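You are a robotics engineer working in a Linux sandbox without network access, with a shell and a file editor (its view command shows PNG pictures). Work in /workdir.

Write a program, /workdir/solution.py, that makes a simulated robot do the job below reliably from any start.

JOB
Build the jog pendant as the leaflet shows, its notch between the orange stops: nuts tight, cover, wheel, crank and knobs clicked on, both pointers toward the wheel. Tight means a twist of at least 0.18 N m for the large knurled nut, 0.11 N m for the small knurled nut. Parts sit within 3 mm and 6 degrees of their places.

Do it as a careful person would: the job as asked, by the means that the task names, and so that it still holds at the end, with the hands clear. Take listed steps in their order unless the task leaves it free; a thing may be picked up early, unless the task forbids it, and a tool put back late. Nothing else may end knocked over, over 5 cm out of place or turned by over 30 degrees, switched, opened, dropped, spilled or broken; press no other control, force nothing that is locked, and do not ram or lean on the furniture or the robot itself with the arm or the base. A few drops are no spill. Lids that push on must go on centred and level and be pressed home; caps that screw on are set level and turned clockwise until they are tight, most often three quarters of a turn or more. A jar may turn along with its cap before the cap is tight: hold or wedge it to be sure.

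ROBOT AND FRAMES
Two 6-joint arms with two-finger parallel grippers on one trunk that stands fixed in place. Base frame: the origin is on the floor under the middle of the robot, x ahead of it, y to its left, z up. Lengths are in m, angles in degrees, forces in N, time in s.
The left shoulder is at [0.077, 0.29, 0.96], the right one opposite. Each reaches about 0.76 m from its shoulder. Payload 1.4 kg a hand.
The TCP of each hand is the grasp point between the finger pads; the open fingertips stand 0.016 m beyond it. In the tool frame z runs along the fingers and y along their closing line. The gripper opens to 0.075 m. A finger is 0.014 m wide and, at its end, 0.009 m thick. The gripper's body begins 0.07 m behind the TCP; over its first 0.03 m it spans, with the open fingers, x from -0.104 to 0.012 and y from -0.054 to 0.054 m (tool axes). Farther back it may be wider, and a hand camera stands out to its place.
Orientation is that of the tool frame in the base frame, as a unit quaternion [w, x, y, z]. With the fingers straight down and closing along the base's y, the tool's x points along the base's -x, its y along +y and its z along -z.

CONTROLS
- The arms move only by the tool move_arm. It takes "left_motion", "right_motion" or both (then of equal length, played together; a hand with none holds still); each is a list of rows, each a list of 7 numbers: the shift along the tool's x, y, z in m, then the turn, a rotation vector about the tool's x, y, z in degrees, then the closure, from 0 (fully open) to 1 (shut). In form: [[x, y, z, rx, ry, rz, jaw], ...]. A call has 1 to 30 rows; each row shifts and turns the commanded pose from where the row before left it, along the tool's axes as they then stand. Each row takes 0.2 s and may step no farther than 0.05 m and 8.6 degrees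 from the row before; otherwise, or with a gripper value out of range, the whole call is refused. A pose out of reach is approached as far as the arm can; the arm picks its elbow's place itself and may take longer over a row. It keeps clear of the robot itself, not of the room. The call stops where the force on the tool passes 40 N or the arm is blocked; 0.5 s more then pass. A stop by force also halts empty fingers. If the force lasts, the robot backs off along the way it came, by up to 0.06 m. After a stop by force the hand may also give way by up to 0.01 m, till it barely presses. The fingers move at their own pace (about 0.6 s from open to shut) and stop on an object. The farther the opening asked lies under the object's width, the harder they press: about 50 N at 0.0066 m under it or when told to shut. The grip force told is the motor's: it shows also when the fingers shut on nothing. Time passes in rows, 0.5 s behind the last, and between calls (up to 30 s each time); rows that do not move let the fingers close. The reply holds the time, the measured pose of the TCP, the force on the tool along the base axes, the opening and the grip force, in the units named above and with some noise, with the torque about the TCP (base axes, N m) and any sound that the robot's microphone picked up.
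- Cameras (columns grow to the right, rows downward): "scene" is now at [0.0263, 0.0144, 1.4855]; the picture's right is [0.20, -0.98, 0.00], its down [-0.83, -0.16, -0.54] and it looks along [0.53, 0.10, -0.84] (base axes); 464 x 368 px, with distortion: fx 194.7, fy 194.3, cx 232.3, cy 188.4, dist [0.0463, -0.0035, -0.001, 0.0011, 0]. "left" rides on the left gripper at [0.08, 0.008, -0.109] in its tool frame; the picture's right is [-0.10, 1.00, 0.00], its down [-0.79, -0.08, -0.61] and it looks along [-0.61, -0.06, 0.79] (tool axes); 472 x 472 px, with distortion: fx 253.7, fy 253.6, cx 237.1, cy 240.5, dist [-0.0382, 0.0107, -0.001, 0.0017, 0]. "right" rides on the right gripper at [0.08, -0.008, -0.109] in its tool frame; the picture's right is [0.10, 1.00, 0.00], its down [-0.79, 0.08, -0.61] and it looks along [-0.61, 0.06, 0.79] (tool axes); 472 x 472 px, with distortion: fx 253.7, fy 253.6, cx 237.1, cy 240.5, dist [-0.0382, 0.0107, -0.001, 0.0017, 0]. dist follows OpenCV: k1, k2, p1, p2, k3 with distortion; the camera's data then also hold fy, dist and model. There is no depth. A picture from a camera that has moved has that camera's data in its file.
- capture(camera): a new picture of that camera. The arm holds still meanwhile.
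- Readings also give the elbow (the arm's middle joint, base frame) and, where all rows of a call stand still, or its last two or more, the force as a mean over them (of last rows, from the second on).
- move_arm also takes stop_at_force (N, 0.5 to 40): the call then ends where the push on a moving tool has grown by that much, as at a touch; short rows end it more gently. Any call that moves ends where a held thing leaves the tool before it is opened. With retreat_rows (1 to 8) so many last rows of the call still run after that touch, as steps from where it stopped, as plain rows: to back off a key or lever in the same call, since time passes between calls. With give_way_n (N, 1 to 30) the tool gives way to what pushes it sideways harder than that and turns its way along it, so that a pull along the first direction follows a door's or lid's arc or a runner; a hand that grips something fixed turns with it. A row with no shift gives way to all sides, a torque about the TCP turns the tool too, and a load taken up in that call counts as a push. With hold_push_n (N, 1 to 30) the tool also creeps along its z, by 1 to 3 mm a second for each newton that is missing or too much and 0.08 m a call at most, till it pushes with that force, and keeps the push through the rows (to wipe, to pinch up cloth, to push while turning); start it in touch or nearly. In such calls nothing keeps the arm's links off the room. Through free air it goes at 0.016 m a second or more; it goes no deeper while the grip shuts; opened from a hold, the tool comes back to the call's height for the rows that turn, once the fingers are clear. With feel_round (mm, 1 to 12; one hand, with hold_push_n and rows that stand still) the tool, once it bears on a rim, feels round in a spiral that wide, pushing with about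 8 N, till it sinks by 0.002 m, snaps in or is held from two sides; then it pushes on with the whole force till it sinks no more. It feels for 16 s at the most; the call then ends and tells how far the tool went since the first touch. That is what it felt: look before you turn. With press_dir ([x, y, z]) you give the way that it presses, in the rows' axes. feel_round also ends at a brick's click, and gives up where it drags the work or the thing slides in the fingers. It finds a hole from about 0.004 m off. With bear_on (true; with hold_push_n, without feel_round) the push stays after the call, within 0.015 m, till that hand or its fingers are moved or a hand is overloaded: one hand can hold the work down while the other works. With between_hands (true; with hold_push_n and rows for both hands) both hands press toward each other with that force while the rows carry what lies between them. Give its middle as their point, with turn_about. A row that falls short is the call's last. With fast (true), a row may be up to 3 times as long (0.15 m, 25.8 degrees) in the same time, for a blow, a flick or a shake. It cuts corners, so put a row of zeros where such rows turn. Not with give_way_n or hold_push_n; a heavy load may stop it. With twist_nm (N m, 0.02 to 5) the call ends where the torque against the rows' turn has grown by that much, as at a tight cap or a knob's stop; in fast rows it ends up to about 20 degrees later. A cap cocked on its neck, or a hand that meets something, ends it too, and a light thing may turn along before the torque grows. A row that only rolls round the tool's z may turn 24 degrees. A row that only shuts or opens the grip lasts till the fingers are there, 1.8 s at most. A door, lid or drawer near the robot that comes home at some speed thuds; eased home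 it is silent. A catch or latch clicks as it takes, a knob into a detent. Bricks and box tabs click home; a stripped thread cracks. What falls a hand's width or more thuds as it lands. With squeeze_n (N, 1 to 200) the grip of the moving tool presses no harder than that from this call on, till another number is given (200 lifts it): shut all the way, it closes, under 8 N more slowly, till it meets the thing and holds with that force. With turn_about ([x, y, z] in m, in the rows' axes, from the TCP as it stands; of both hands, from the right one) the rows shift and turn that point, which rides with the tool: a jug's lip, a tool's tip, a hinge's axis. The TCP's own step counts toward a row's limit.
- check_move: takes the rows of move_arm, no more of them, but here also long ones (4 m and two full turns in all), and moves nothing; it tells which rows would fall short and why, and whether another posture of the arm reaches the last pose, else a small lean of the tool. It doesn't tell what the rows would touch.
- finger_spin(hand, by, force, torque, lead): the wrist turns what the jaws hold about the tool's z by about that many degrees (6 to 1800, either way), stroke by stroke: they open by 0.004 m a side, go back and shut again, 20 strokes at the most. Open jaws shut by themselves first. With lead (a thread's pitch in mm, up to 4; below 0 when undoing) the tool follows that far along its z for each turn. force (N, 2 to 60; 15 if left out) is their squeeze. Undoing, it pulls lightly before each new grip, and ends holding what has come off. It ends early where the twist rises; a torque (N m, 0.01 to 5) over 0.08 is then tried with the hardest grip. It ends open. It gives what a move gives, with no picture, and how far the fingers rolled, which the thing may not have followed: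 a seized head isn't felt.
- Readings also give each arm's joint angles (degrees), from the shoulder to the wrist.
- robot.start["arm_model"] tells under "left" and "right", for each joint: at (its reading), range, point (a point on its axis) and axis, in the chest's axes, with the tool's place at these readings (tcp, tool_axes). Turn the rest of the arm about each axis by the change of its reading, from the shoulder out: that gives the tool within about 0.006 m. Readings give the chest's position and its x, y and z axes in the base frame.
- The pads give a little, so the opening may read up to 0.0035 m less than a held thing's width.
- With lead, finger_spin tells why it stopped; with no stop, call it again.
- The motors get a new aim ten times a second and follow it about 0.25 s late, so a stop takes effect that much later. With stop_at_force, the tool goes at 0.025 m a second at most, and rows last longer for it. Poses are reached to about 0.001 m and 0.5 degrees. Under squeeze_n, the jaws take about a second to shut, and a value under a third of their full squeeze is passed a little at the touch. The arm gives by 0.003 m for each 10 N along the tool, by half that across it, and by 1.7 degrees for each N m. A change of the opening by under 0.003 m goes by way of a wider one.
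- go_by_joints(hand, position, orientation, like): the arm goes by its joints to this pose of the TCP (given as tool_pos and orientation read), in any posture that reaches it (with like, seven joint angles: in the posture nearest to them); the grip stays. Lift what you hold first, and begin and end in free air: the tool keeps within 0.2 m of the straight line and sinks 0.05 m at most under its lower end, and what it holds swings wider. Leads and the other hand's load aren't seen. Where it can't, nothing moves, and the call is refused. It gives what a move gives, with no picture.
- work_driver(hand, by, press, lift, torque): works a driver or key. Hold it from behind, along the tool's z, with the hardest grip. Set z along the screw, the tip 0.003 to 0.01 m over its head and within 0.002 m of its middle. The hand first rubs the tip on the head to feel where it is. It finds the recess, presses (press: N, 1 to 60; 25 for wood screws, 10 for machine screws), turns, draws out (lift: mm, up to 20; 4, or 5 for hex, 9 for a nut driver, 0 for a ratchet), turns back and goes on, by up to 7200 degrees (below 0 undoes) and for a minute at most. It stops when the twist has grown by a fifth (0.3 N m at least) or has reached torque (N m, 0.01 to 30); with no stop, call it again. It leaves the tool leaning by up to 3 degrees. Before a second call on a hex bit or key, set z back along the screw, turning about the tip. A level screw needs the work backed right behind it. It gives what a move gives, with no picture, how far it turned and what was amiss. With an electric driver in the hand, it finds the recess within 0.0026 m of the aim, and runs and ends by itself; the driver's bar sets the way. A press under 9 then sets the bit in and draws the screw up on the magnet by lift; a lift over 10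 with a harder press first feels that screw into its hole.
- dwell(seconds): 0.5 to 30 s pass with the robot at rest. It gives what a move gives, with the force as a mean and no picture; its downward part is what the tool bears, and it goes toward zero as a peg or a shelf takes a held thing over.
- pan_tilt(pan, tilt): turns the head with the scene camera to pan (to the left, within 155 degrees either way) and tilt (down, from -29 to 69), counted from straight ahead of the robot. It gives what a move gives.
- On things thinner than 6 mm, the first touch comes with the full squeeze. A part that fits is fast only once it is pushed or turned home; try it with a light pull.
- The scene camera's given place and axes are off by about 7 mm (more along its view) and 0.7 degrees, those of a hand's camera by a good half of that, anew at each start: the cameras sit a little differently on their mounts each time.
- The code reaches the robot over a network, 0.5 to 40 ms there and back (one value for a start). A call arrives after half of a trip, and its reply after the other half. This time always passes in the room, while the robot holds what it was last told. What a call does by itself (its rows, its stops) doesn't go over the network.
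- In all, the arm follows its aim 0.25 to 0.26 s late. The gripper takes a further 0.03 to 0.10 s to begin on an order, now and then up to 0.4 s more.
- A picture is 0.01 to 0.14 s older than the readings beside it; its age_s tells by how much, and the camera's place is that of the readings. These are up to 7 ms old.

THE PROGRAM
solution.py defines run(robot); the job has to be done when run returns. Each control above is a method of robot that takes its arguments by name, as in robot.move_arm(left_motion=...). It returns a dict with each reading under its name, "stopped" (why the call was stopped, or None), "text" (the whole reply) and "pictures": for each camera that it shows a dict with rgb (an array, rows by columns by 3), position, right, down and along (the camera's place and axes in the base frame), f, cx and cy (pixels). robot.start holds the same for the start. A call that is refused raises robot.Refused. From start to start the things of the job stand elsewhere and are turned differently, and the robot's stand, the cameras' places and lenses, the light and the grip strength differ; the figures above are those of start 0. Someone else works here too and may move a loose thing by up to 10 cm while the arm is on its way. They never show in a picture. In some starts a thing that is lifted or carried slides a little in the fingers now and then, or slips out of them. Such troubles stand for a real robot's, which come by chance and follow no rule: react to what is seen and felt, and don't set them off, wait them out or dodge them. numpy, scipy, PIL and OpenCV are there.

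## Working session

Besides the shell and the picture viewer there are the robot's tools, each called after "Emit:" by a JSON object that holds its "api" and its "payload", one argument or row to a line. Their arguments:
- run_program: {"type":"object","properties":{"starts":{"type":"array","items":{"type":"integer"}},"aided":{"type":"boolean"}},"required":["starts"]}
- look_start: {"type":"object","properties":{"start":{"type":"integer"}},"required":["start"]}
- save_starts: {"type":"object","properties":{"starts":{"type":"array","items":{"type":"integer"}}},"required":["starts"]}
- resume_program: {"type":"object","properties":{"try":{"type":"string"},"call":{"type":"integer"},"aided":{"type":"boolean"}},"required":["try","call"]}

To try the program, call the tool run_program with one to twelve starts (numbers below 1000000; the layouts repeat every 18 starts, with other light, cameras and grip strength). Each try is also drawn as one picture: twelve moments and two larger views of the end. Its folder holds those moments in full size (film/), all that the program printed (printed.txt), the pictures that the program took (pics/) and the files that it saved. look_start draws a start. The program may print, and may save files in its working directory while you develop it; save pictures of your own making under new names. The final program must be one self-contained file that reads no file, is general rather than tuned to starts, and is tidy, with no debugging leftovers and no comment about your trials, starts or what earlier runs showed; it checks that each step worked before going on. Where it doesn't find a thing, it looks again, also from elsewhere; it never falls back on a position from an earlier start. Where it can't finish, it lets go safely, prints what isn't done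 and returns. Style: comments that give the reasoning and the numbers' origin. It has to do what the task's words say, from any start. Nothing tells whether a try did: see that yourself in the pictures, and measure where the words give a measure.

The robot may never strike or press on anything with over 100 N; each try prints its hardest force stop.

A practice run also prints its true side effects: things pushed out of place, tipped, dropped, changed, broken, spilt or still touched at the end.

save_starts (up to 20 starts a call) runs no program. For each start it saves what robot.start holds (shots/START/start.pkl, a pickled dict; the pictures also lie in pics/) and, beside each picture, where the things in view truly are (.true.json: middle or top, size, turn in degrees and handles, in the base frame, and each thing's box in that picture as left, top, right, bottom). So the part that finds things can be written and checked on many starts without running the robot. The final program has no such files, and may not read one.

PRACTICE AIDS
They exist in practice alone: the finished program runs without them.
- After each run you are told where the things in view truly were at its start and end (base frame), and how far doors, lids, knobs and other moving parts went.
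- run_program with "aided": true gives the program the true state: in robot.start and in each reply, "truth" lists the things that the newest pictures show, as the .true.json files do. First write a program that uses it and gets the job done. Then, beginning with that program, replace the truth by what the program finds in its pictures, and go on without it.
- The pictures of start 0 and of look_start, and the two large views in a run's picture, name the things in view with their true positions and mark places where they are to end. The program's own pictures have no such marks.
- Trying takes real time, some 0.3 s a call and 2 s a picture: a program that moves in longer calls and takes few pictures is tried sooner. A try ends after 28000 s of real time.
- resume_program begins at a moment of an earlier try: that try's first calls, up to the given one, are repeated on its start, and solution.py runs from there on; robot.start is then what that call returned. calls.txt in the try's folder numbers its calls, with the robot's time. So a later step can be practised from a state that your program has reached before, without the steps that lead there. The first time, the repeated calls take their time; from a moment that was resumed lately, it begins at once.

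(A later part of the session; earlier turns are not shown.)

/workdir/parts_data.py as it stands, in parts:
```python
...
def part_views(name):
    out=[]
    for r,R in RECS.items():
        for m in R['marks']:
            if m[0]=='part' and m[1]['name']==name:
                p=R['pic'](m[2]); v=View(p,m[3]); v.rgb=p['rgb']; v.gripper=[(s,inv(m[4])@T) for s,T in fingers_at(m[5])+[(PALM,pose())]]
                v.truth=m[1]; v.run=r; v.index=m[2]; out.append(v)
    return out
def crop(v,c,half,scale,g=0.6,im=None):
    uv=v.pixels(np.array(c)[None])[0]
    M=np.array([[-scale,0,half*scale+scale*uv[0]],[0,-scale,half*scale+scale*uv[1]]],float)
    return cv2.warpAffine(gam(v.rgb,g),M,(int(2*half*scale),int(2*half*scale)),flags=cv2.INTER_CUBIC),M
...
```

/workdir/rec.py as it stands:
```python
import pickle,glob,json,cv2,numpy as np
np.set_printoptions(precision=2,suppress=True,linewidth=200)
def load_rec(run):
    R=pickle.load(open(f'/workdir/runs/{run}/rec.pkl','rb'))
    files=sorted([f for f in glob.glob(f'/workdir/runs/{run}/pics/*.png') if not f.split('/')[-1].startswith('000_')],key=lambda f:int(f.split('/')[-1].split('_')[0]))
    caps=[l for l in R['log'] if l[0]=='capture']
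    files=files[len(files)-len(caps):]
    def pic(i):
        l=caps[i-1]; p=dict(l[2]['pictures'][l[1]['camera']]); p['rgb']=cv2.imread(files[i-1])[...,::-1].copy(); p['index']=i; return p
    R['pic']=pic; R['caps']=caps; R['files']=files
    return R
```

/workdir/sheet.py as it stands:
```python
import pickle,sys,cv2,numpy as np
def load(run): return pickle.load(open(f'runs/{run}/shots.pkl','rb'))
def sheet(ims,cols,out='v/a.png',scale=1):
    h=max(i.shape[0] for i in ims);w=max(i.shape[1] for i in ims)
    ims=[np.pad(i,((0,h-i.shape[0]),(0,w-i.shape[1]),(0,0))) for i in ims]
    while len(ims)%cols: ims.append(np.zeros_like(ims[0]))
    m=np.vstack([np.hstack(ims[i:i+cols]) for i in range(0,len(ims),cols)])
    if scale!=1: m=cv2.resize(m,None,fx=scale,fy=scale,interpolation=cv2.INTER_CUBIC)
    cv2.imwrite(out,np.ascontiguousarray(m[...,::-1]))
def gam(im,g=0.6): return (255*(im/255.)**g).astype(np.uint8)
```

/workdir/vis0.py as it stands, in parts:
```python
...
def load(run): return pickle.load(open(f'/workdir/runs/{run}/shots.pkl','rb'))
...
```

Emit:
{"api": "run_program", "payload": {
  "starts": [0,2,6,9,11,17],
  "aided": true
}}

```text
start 0: the program ran to its end; ended at 78 s after 80 calls; force stops 0; side effects: none; picture: runs/011_start0/film.png
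truly, at the start (base frame, m): back shell middle [0.497, 0.197, 0.749], turned -94.0 degrees; circuit board middle [0.616, 0.274, 0.749], turned 23.0 degrees; round encoder middle [0.598, 0.035, 0.763], turned -24.0 degrees; rotary switch middle [0.663, 0.052, 0.76], turned -23.0 degrees; rotary switch middle [0.478, 0.364, 0.76], turned -60.0 degrees; cable gland middle [0.423, 0.379, 0.747], turned 69.0 degrees; scale ring middle [0.393, -0.11, 0.745], turned -97.0 degrees; front cover middle [0.448, -0.022, 0.746], turned -87.0 degrees; large knurled nut middle [0.429, -0.113, 0.748], turned 62.0 degrees; hand wheel middle [0.513, -0.101, 0.747], turned -82.0 degrees; small knurled nut middle [0.462, -0.16, 0.744], turned -20.0 degrees; small knurled nut middle [0.533, -0.179, 0.744], turned -121.0 degrees; selector knob middle [0.561, -0.014, 0.748], turned -85.0 degrees; selector knob middle [0.661, 0.006, 0.748], turned -90.0 degrees; assembly cradle middle [0.45, 0.08, 0.752], turned -90.0 degrees; handwheel pendant middle [0.46, -0.668, 1.022], turned -94.0 degrees
truly, at the end (base frame, m): back shell middle [0.497, 0.197, 0.749], turned -94.0 degrees; circuit board middle [0.616, 0.274, 0.749], turned 23.0 degrees; round encoder middle [0.598, 0.035, 0.763], turned -24.0 degrees; rotary switch middle [0.663, 0.052, 0.76], turned -23.0 degrees; rotary switch middle [0.478, 0.364, 0.76], turned -60.0 degrees; scale ring middle [0.393, -0.11, 0.745], turned -97.0 degrees; front cover middle [0.448, -0.022, 0.746], turned -87.0 degrees; large knurled nut middle [0.429, -0.113, 0.748], turned 62.0 degrees; hand wheel middle [0.513, -0.101, 0.747], turned -82.0 degrees; crank handle middle [0.587, -0.125, 0.753], turned 152.0 degrees; small knurled nut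 middle [0.462, -0.16, 0.744], turned -20.0 degrees; small knurled nut middle [0.533, -0.179, 0.744], turned -121.0 degrees; selector knob middle [0.561, -0.014, 0.748], turned -85.0 degrees; selector knob middle [0.661, 0.006, 0.748], turned -90.0 degrees; crank block middle [0.38, -0.21, 0.747], turned -90.0 degrees; board rest middle [0.425, 0.29, 0.748], turned -90.0 degrees
[450.  80. 740.]
touch [[17.8, 17.4, 0.0], [0.7, -0.4, 2.0]] [  81.      5.67 -111.36]
real 77 cpu 5

start 2: the program ran to its end; ended at 86 s after 85 calls; force stops 0; side effects: none; picture: runs/011_start2/film.png
truly, at the start (base frame, m): back shell middle [0.464, 0.484, 0.749], turned -85.0 degrees; circuit board middle [0.567, 0.36, 0.749], turned 3.0 degrees; round encoder middle [0.474, 0.24, 0.763], turned 128.0 degrees; rotary switch middle [0.451, 0.411, 0.76], turned 67.0 degrees; rotary switch middle [0.59, 0.098, 0.76], turned -68.0 degrees; cable gland middle [0.299, 0.213, 0.747], turned 88.0 degrees; scale ring middle [0.338, -0.198, 0.754], turned -50.0 degrees; front cover middle [0.383, 0.008, 0.746], turned -90.0 degrees; large knurled nut middle [0.388, -0.108, 0.744], turned -119.0 degrees; hand wheel middle [0.534, -0.089, 0.747], turned -91.0 degrees; crank handle middle [0.274, 0.098, 0.753], turned 39.0 degrees; small knurled nut middle [0.447, -0.112, 0.744], turned -103.0 degrees; small knurled nut middle [0.418, -0.051, 0.744], turned -84.0 degrees; selector knob middle [0.532, 0.062, 0.748], turned -129.0 degrees; selector knob middle [0.589, -0.016, 0.748], turned -77.0 degrees; board rest middle [0.375, 0.34, 0.748], turned -90.0 degrees
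truly, at the end (base frame, m): back shell middle [0.464, 0.484, 0.749], turned -85.0 degrees; circuit board middle [0.567, 0.36, 0.749], turned 3.0 degrees; round encoder middle [0.474, 0.24, 0.763], turned 128.0 degrees; rotary switch middle [0.451, 0.411, 0.76], turned 67.0 degrees; rotary switch middle [0.59, 0.098, 0.76], turned -68.0 degrees; cable gland middle [0.299, 0.213, 0.747], turned 88.0 degrees; scale ring middle [0.338, -0.198, 0.754], turned -50.0 degrees; front cover middle [0.383, 0.008, 0.746], turned -90.0 degrees; large knurled nut middle [0.388, -0.108, 0.744], turned -119.0 degrees; hand wheel middle [0.534, -0.089, 0.747], turned -91.0 degrees; small knurled nut middle [0.447, -0.112, 0.744], turned -103.0 degrees; small knurled nut middle [0.418, -0.051, 0.744], turned -84.0 degrees; selector knob middle [0.532, 0.062, 0.748], turned -129.0 degrees; selector knob middle [0.589, -0.016, 0.748], turned -77.0 degrees; board rest middle [0.375, 0.34, 0.748], turned -90.0 degrees; crank block middle [0.358, -0.218, 0.747], turned -94.0 degrees
no cradle 21.9 56.4 [483.93 212.89 740.  ]
[400. 130. 740.]
touch [[1.5, 2.7, 0.1], [1.5, 1.0, 6.4]] [  79.52    5.03 -107.66]
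real 88 cpu 5

start 6: the program ran to its end; ended at 83 s after 81 calls; force stops 0; side effects: none; picture: runs/011_start6/film.png
truly, at the start (base frame, m): back shell middle [0.434, 0.237, 0.749], turned 90.0 degrees; circuit board middle [0.439, 0.502, 0.749], turned 89.0 degrees; round encoder middle [0.49, 0.356, 0.763], turned 3.0 degrees; rotary switch middle [0.523, 0.422, 0.76], turned -94.0 degrees; rotary switch middle [0.363, 0.407, 0.76], turned -26.0 degrees; cable gland middle [0.321, 0.478, 0.747], turned -61.0 degrees; scale ring middle [0.391, -0.051, 0.751], turned -50.0 degrees; front cover middle [0.361, 0.017, 0.746], turned -89.0 degrees; large knurled nut middle [0.391, -0.048, 0.744], turned -121.0 degrees; hand wheel middle [0.481, -0.079, 0.747], turned -96.0 degrees; crank handle middle [0.293, -0.036, 0.753], turned -126.0 degrees; small knurled nut middle [0.421, -0.185, 0.744], turned -89.0 degrees; small knurled nut middle [0.421, -0.131, 0.744], turned 152.0 degrees; selector knob middle [0.554, 0.129, 0.748], turned -141.0 degrees; selector knob middle [0.531, 0.027, 0.748], turned -73.0 degrees; ring peg middle [0.335, -0.075, 0.748], turned -90.0 degrees
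truly, at the end (base frame, m): back shell middle [0.434, 0.237, 0.749], turned 90.0 degrees; round encoder middle [0.49, 0.356, 0.763], turned 3.0 degrees; rotary switch middle [0.523, 0.422, 0.76], turned -94.0 degrees; rotary switch middle [0.363, 0.407, 0.76], turned -26.0 degrees; scale ring middle [0.391, -0.051, 0.751], turned -50.0 degrees; front cover middle [0.361, 0.017, 0.746], turned -89.0 degrees; large knurled nut middle [0.391, -0.048, 0.744], turned -121.0 degrees; hand wheel middle [0.481, -0.079, 0.747], turned -96.0 degrees; crank handle middle [0.293, -0.036, 0.753], turned -126.0 degrees; small knurled nut middle [0.421, -0.185, 0.744], turned -89.0 degrees; small knurled nut middle [0.421, -0.131, 0.744], turned 152.0 degrees; selector knob middle [0.554, 0.129, 0.748], turned -141.0 degrees; selector knob middle [0.531, 0.027, 0.748], turned -73.0 degrees; board rest middle [0.375, 0.34, 0.748], turned -90.0 degrees; crank block middle [0.33, -0.16, 0.747], turned -90.0 degrees; assembly cradle middle [0.4, 0.13, 0.752], turned -90.0 degrees
no cradle 20.6 60.5 [413.2  172.45 740.  ]
[400. 130. 740.]
touch [[1.0, 1.2, 0.0], [0.4, -0.2, 7.3]] [  81.77    9.94 -113.75]
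real 82 cpu 5

start 9: the program ran to its end; ended at 81 s after 84 calls; force stops 0; side effects: none; picture: runs/011_start9/film.png
truly, at the start (base frame, m): back shell middle [0.43, 0.247, 0.749], turned -100.0 degrees; circuit board middle [0.394, 0.345, 0.765], turned 127.0 degrees; round encoder middle [0.579, 0.096, 0.763], turned 55.0 degrees; rotary switch middle [0.296, 0.469, 0.76], turned -164.0 degrees; cable gland middle [0.361, 0.42, 0.747], turned -77.0 degrees; scale ring middle [0.327, 0.005, 0.756], turned 46.0 degrees; front cover middle [0.373, 0.009, 0.746], turned -87.0 degrees; large knurled nut middle [0.429, -0.058, 0.744], turned -85.0 degrees; hand wheel middle [0.495, -0.046, 0.747], turned 1.0 degrees; crank handle middle [0.385, -0.062, 0.753], turned 159.0 degrees; small knurled nut middle [0.396, -0.185, 0.744], turned -101.0 degrees; small knurled nut middle [0.517, -0.138, 0.744], turned -77.0 degrees; selector knob middle [0.551, 0.043, 0.748], turned 159.0 degrees; selector knob middle [0.429, -0.116, 0.748], turned -84.0 degrees; pendant cord middle [0.539, -0.487, 1.065]; assembly cradle middle [0.4, 0.13, 0.752], turned -90.0 degrees
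truly, at the end (base frame, m): back shell middle [0.43, 0.247, 0.749], turned -100.0 degrees; circuit board middle [0.394, 0.345, 0.765], turned 127.0 degrees; round encoder middle [0.579, 0.096, 0.763], turned 55.0 degrees; rotary switch middle [0.608, 0.351, 0.76], turned 22.0 degrees; rotary switch middle [0.296, 0.469, 0.76], turned -164.0 degrees; cable gland middle [0.361, 0.42, 0.747], turned -77.0 degrees; scale ring middle [0.327, 0.005, 0.756], turned 46.0 degrees; front cover middle [0.373, 0.009, 0.746], turned -87.0 degrees; large knurled nut middle [0.429, -0.058, 0.744], turned -85.0 degrees; hand wheel middle [0.495, -0.046, 0.747], turned 1.0 degrees; crank handle middle [0.385, -0.062, 0.753], turned 159.0 degrees; small knurled nut middle [0.396, -0.185, 0.744], turned -101.0 degrees; small knurled nut middle [0.517, -0.138, 0.744], turned -77.0 degrees; selector knob middle [0.551, 0.043, 0.748], turned 159.0 degrees; selector knob middle [0.429, -0.116, 0.748], turned -84.0 degrees; crank block middle [0.33, -0.16, 0.747], turned -90.0 degrees
[400. 130. 740.]
touch [[1.7, 2.4, 0.0], [1.6, 1.6, 7.3]] [  83.13   11.5  -113.85]
real 83 cpu 5

start 11: the program ran to its end; ended at 80 s after 78 calls; force stops 0; side effects: none; picture: runs/011_start11/film.png
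truly, at the start (base frame, m): back shell middle [0.362, 0.299, 0.749], turned 109.0 degrees; circuit board middle [0.425, 0.492, 0.758], turned -20.0 degrees; rotary switch middle [0.556, 0.261, 0.76], turned -143.0 degrees; rotary switch middle [0.331, 0.512, 0.76], turned 135.0 degrees; cable gland middle [0.477, 0.558, 0.747], turned 137.0 degrees; scale ring middle [0.296, 0.01, 0.753], turned 31.0 degrees; front cover middle [0.359, 0.051, 0.746], turned -85.0 degrees; large knurled nut middle [0.389, -0.028, 0.744], turned -118.0 degrees; hand wheel middle [0.579, 0.083, 0.747], turned -91.0 degrees; crank handle middle [0.501, -0.148, 0.753], turned -95.0 degrees; small knurled nut middle [0.439, -0.038, 0.744], turned -97.0 degrees; small knurled nut middle [0.45, -0.12, 0.744], turned -96.0 degrees; selector knob middle [0.505, 0.078, 0.748], turned 39.0 degrees; selector knob middle [0.538, -0.019, 0.748], turned -100.0 degrees; handwheel pendant middle [0.41, -0.568, 1.022], turned -94.0 degrees; assembly cradle middle [0.4, 0.18, 0.752], turned -90.0 degrees
truly, at the end (base frame, m): back shell middle [0.362, 0.299, 0.749], turned 109.0 degrees; circuit board middle [0.425, 0.492, 0.758], turned -20.0 degrees; round encoder middle [0.581, 0.406, 0.763], turned -151.0 degrees; rotary switch middle [0.556, 0.261, 0.76], turned -143.0 degrees; rotary switch middle [0.331, 0.512, 0.76], turned 135.0 degrees; cable gland middle [0.477, 0.558, 0.747], turned 137.0 degrees; scale ring middle [0.296, 0.01, 0.753], turned 31.0 degrees; front cover middle [0.359, 0.051, 0.746], turned -85.0 degrees; large knurled nut middle [0.389, -0.028, 0.744], turned -118.0 degrees; hand wheel middle [0.579, 0.083, 0.747], turned -91.0 degrees; small knurled nut middle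 [0.439, -0.038, 0.744], turned -97.0 degrees; small knurled nut middle [0.45, -0.12, 0.744], turned -96.0 degrees; selector knob middle [0.505, 0.078, 0.748], turned 39.0 degrees; selector knob middle [0.538, -0.019, 0.748], turned -100.0 degrees; board rest middle [0.379, 0.405, 0.748], turned -93.0 degrees; assembly cradle middle [0.4, 0.18, 0.752], turned -90.0 degrees
[400. 180. 740.]
touch [[2.0, 2.6, -0.9], [1.7, 0.9, 7.9]] [  80.54    7.77 -116.24]
real 80 cpu 5

start 17: the program ran to its end; ended at 81 s after 75 calls; force stops 0; side effects: none; picture: runs/011_start17/film.png
truly, at the start (base frame, m): back shell middle [0.419, 0.231, 0.749], turned -89.0 degrees; circuit board middle [0.406, 0.377, 0.762], turned -110.0 degrees; round encoder middle [0.593, 0.229, 0.763], turned 74.0 degrees; rotary switch middle [0.63, 0.293, 0.76], turned -44.0 degrees; rotary switch middle [0.52, 0.362, 0.76], turned 38.0 degrees; cable gland middle [0.342, 0.423, 0.747], turned 144.0 degrees; scale ring middle [0.446, -0.052, 0.743], turned 16.0 degrees; front cover middle [0.427, 0.02, 0.746], turned -88.0 degrees; large knurled nut middle [0.481, -0.063, 0.747], turned -81.0 degrees; hand wheel middle [0.593, 0.05, 0.747], turned -84.0 degrees; crank handle middle [0.504, -0.119, 0.753], turned -73.0 degrees; small knurled nut middle [0.465, -0.168, 0.744], turned 41.0 degrees; small knurled nut middle [0.58, -0.112, 0.744], turned -106.0 degrees; selector knob middle [0.54, 0.034, 0.748], turned 62.0 degrees; selector knob middle [0.576, -0.022, 0.748], turned -87.0 degrees; ring peg middle [0.385, -0.075, 0.748], turned -90.0 degrees
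truly, at the end (base frame, m): back shell middle [0.419, 0.231, 0.749], turned -89.0 degrees; circuit board middle [0.406, 0.377, 0.762], turned -110.0 degrees; round encoder middle [0.593, 0.229, 0.763], turned 74.0 degrees; rotary switch middle [0.63, 0.293, 0.76], turned -44.0 degrees; rotary switch middle [0.52, 0.362, 0.76], turned 38.0 degrees; cable gland middle [0.342, 0.423, 0.747], turned 144.0 degrees; scale ring middle [0.446, -0.052, 0.743], turned 16.0 degrees; front cover middle [0.427, 0.02, 0.746], turned -88.0 degrees; large knurled nut middle [0.481, -0.063, 0.747], turned -81.0 degrees; hand wheel middle [0.593, 0.05, 0.747], turned -84.0 degrees; small knurled nut middle [0.465, -0.168, 0.744], turned 41.0 degrees; selector knob middle [0.54, 0.034, 0.748], turned 62.0 degrees; board rest middle [0.425, 0.332, 0.748], turned -92.0 degrees; crank block middle [0.38, -0.16, 0.747], turned -90.0 degrees; assembly cradle middle [0.45, 0.13, 0.752], turned -90.0 degrees; ring peg middle [0.385, -0.075, 0.748], turned -90.0 degrees
no cradle 29.6 54.1 [494.52 307.09 740.  ]
[450. 130. 740.]
touch [[8.6, 9.6, 0.5], [1.9, 2.4, 5.6]] [  77.11    7.68 -106.65]
real 80 cpu 5
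```

```bash
cd /workdir
cat > t.py <<'EOF'
from rec import *
from sheet import *
ims=[]
for r in('011_start9','011_start11'):
    R=load_rec(r)
    for m in R['marks']:
        if m[0]=='survey': ims.append(R['pic'](m[1])['rgb'][::-1,::-1]); print(round(m[8],2),m[9],end='; ')
sheet(ims,4)
EOF
python3 t.py
```

```text
0.62 760; 0.66 427; 0.66 45; 0.58 408; 0.6 828; 0.62 598; 0.6 139; 0.66 419; 0.61 715; 0.6 389; 0.68 21; 0.62 402; 0.48 827; 0.63 520; 0.43 192; 0.57 502; 
```

View /workdir/v/a.png

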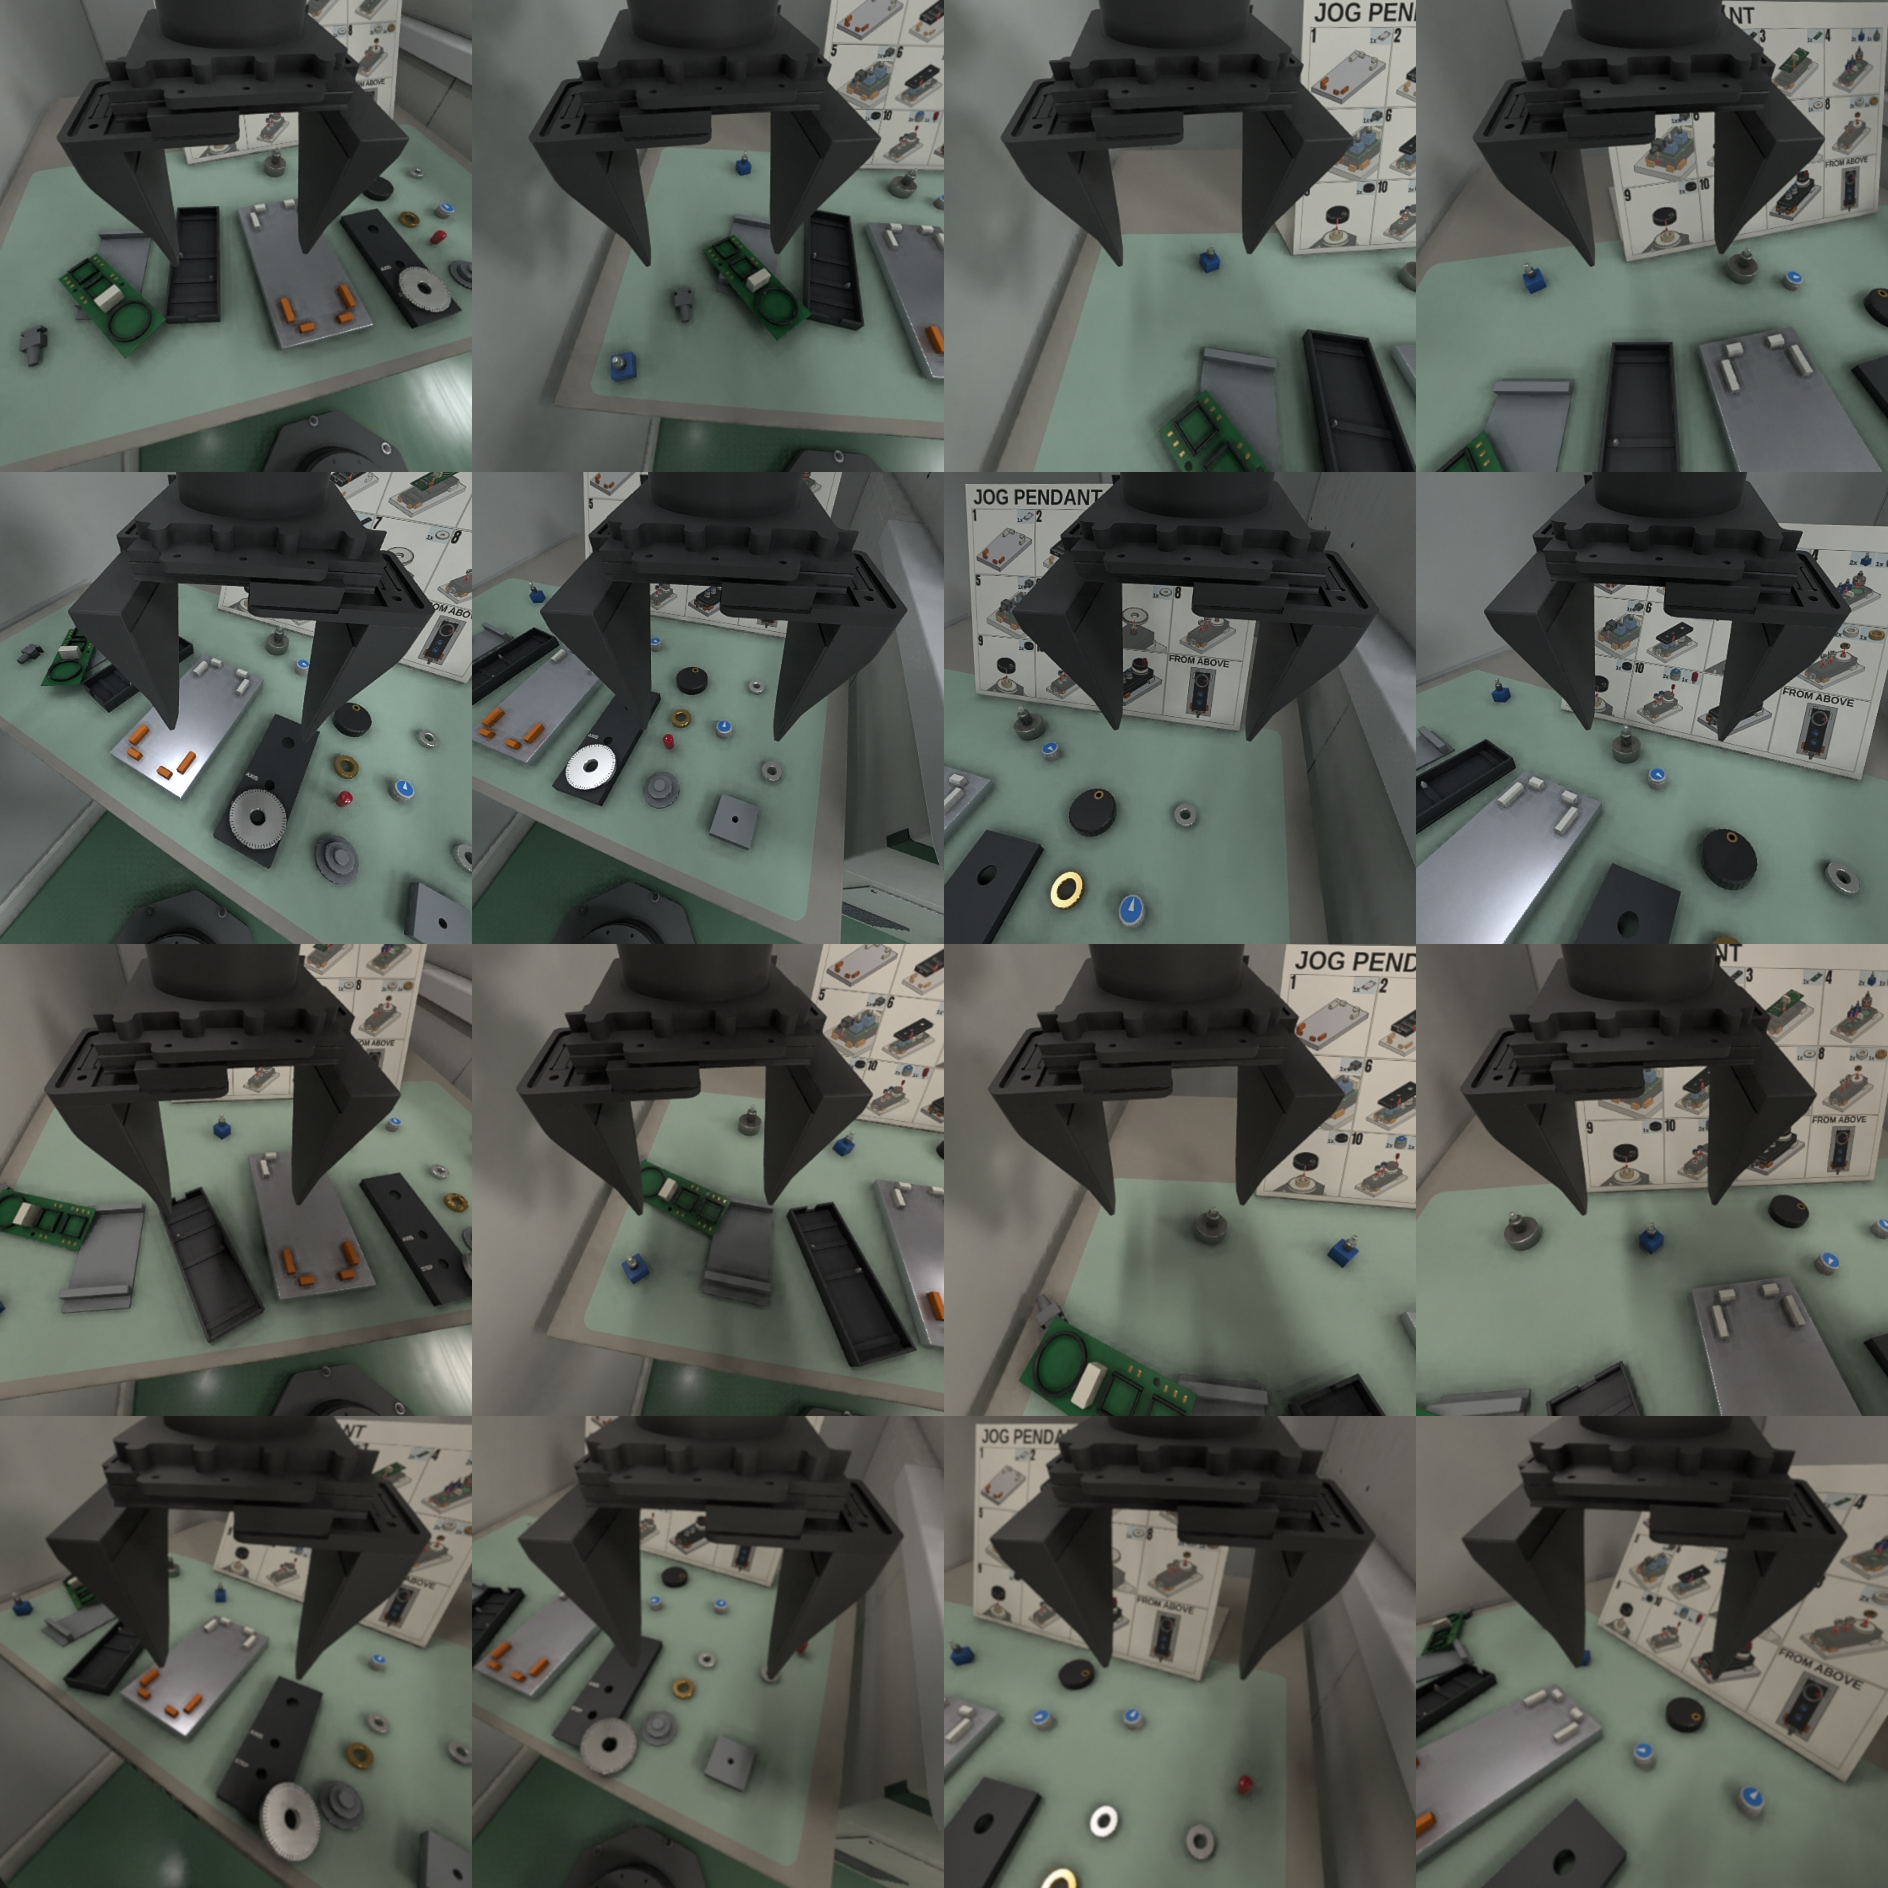

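```bash
cd /workdir; sed -i "s/^RUNS=.*/import os\nRUNS=os.environ.get('RUNS','009_start5 010_start0 010_start4').split()/" parts_data.py
cat > t.py <<'EOF'
import os
os.environ['RUNS']=' '.join('011_start%d'%k for k in(0,2,6,9,11,17))
from meas import *
ims=[]
for n in('selector knob','crank handle'):
    vs=part_views(n)
    ims+=[crop(v,np.array(v.truth['centre'])*1000,32,5,0.7)[0] for v in vs[::2 if n[0]=='s' else 1][:12 if n[0]=='s' else 6]]
for n in('scale ring','large knurled nut'):
    ims+=[crop(v,np.array(v.truth['centre'])*1000,80,2,0.7)[0] for v in part_views(n)[::2][:6]]
sheet(ims,6)
EOF
python3 t.py
```

```text
(no output)
```

View /workdir/v/a.png

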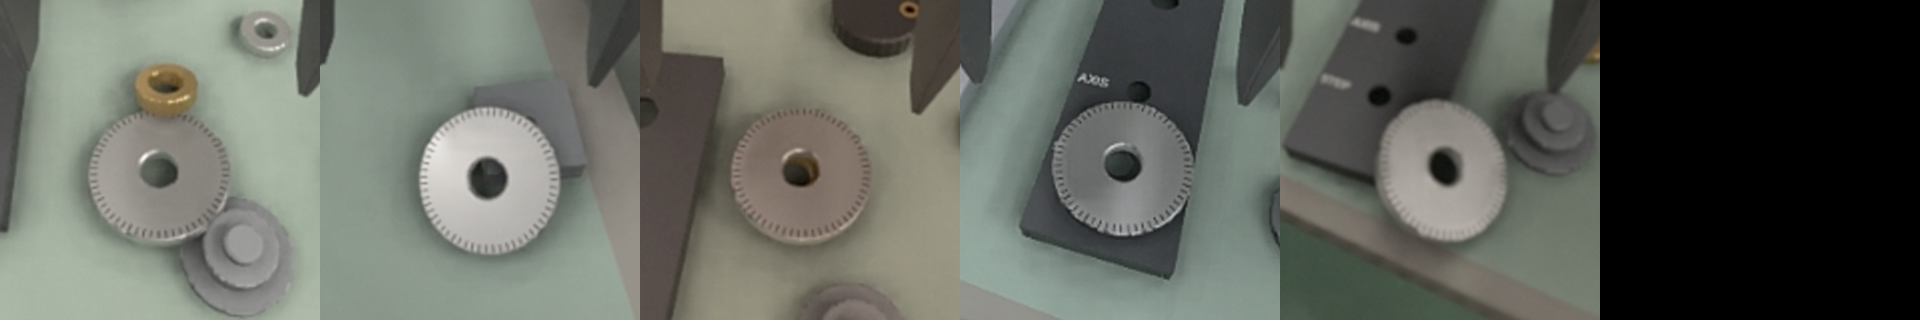

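```bash
cd /workdir; cat > t.py <<'EOF'
from meas import *
import pickle
S=pickle.load(open('runs/006_start1/shots.pkl','rb'))['shots']
ims=[]
for i in(38,39,40,29,30,31):
    rgb=S[i]['pic']['rgb'].astype(int); 
    m=(rgb[...,2]>1.5*rgb[...,0]+10) if i>35 else (rgb[...,0]>2*rgb[...,1]+10)
    n,l,st,c=cv2.connectedComponentsWithStats(m.astype(np.uint8)); k=1+st[1:,4].argmax(); x,y=c[k]
    M=np.array([[-5,0,200+5*x],[0,-5,150+5*y]]); ims.append(cv2.warpAffine(gam(S[i]['pic']['rgb'],.7),M,(400,400),flags=cv2.INTER_CUBIC))
vs=[v for v in part_views('front cover')]
for v,c in((vs[0],None),(vs[1],None)):
    rgb=v.rgb.astype(int); m=(rgb[...,2]>1.5*rgb[...,0]+10)
    n,l,st,c=cv2.connectedComponentsWithStats(m.astype(np.uint8)); k=1+st[1:,4].argmax(); x,y=c[k]
    M=np.array([[-7,0,200+7*x],[0,-7,150+7*y]]); ims.append(cv2.warpAffine(gam(v.rgb,.7),M,(400,400),flags=cv2.INTER_CUBIC))
sheet(ims,4)
EOF
python3 t.py
```

```text
(no output)
```

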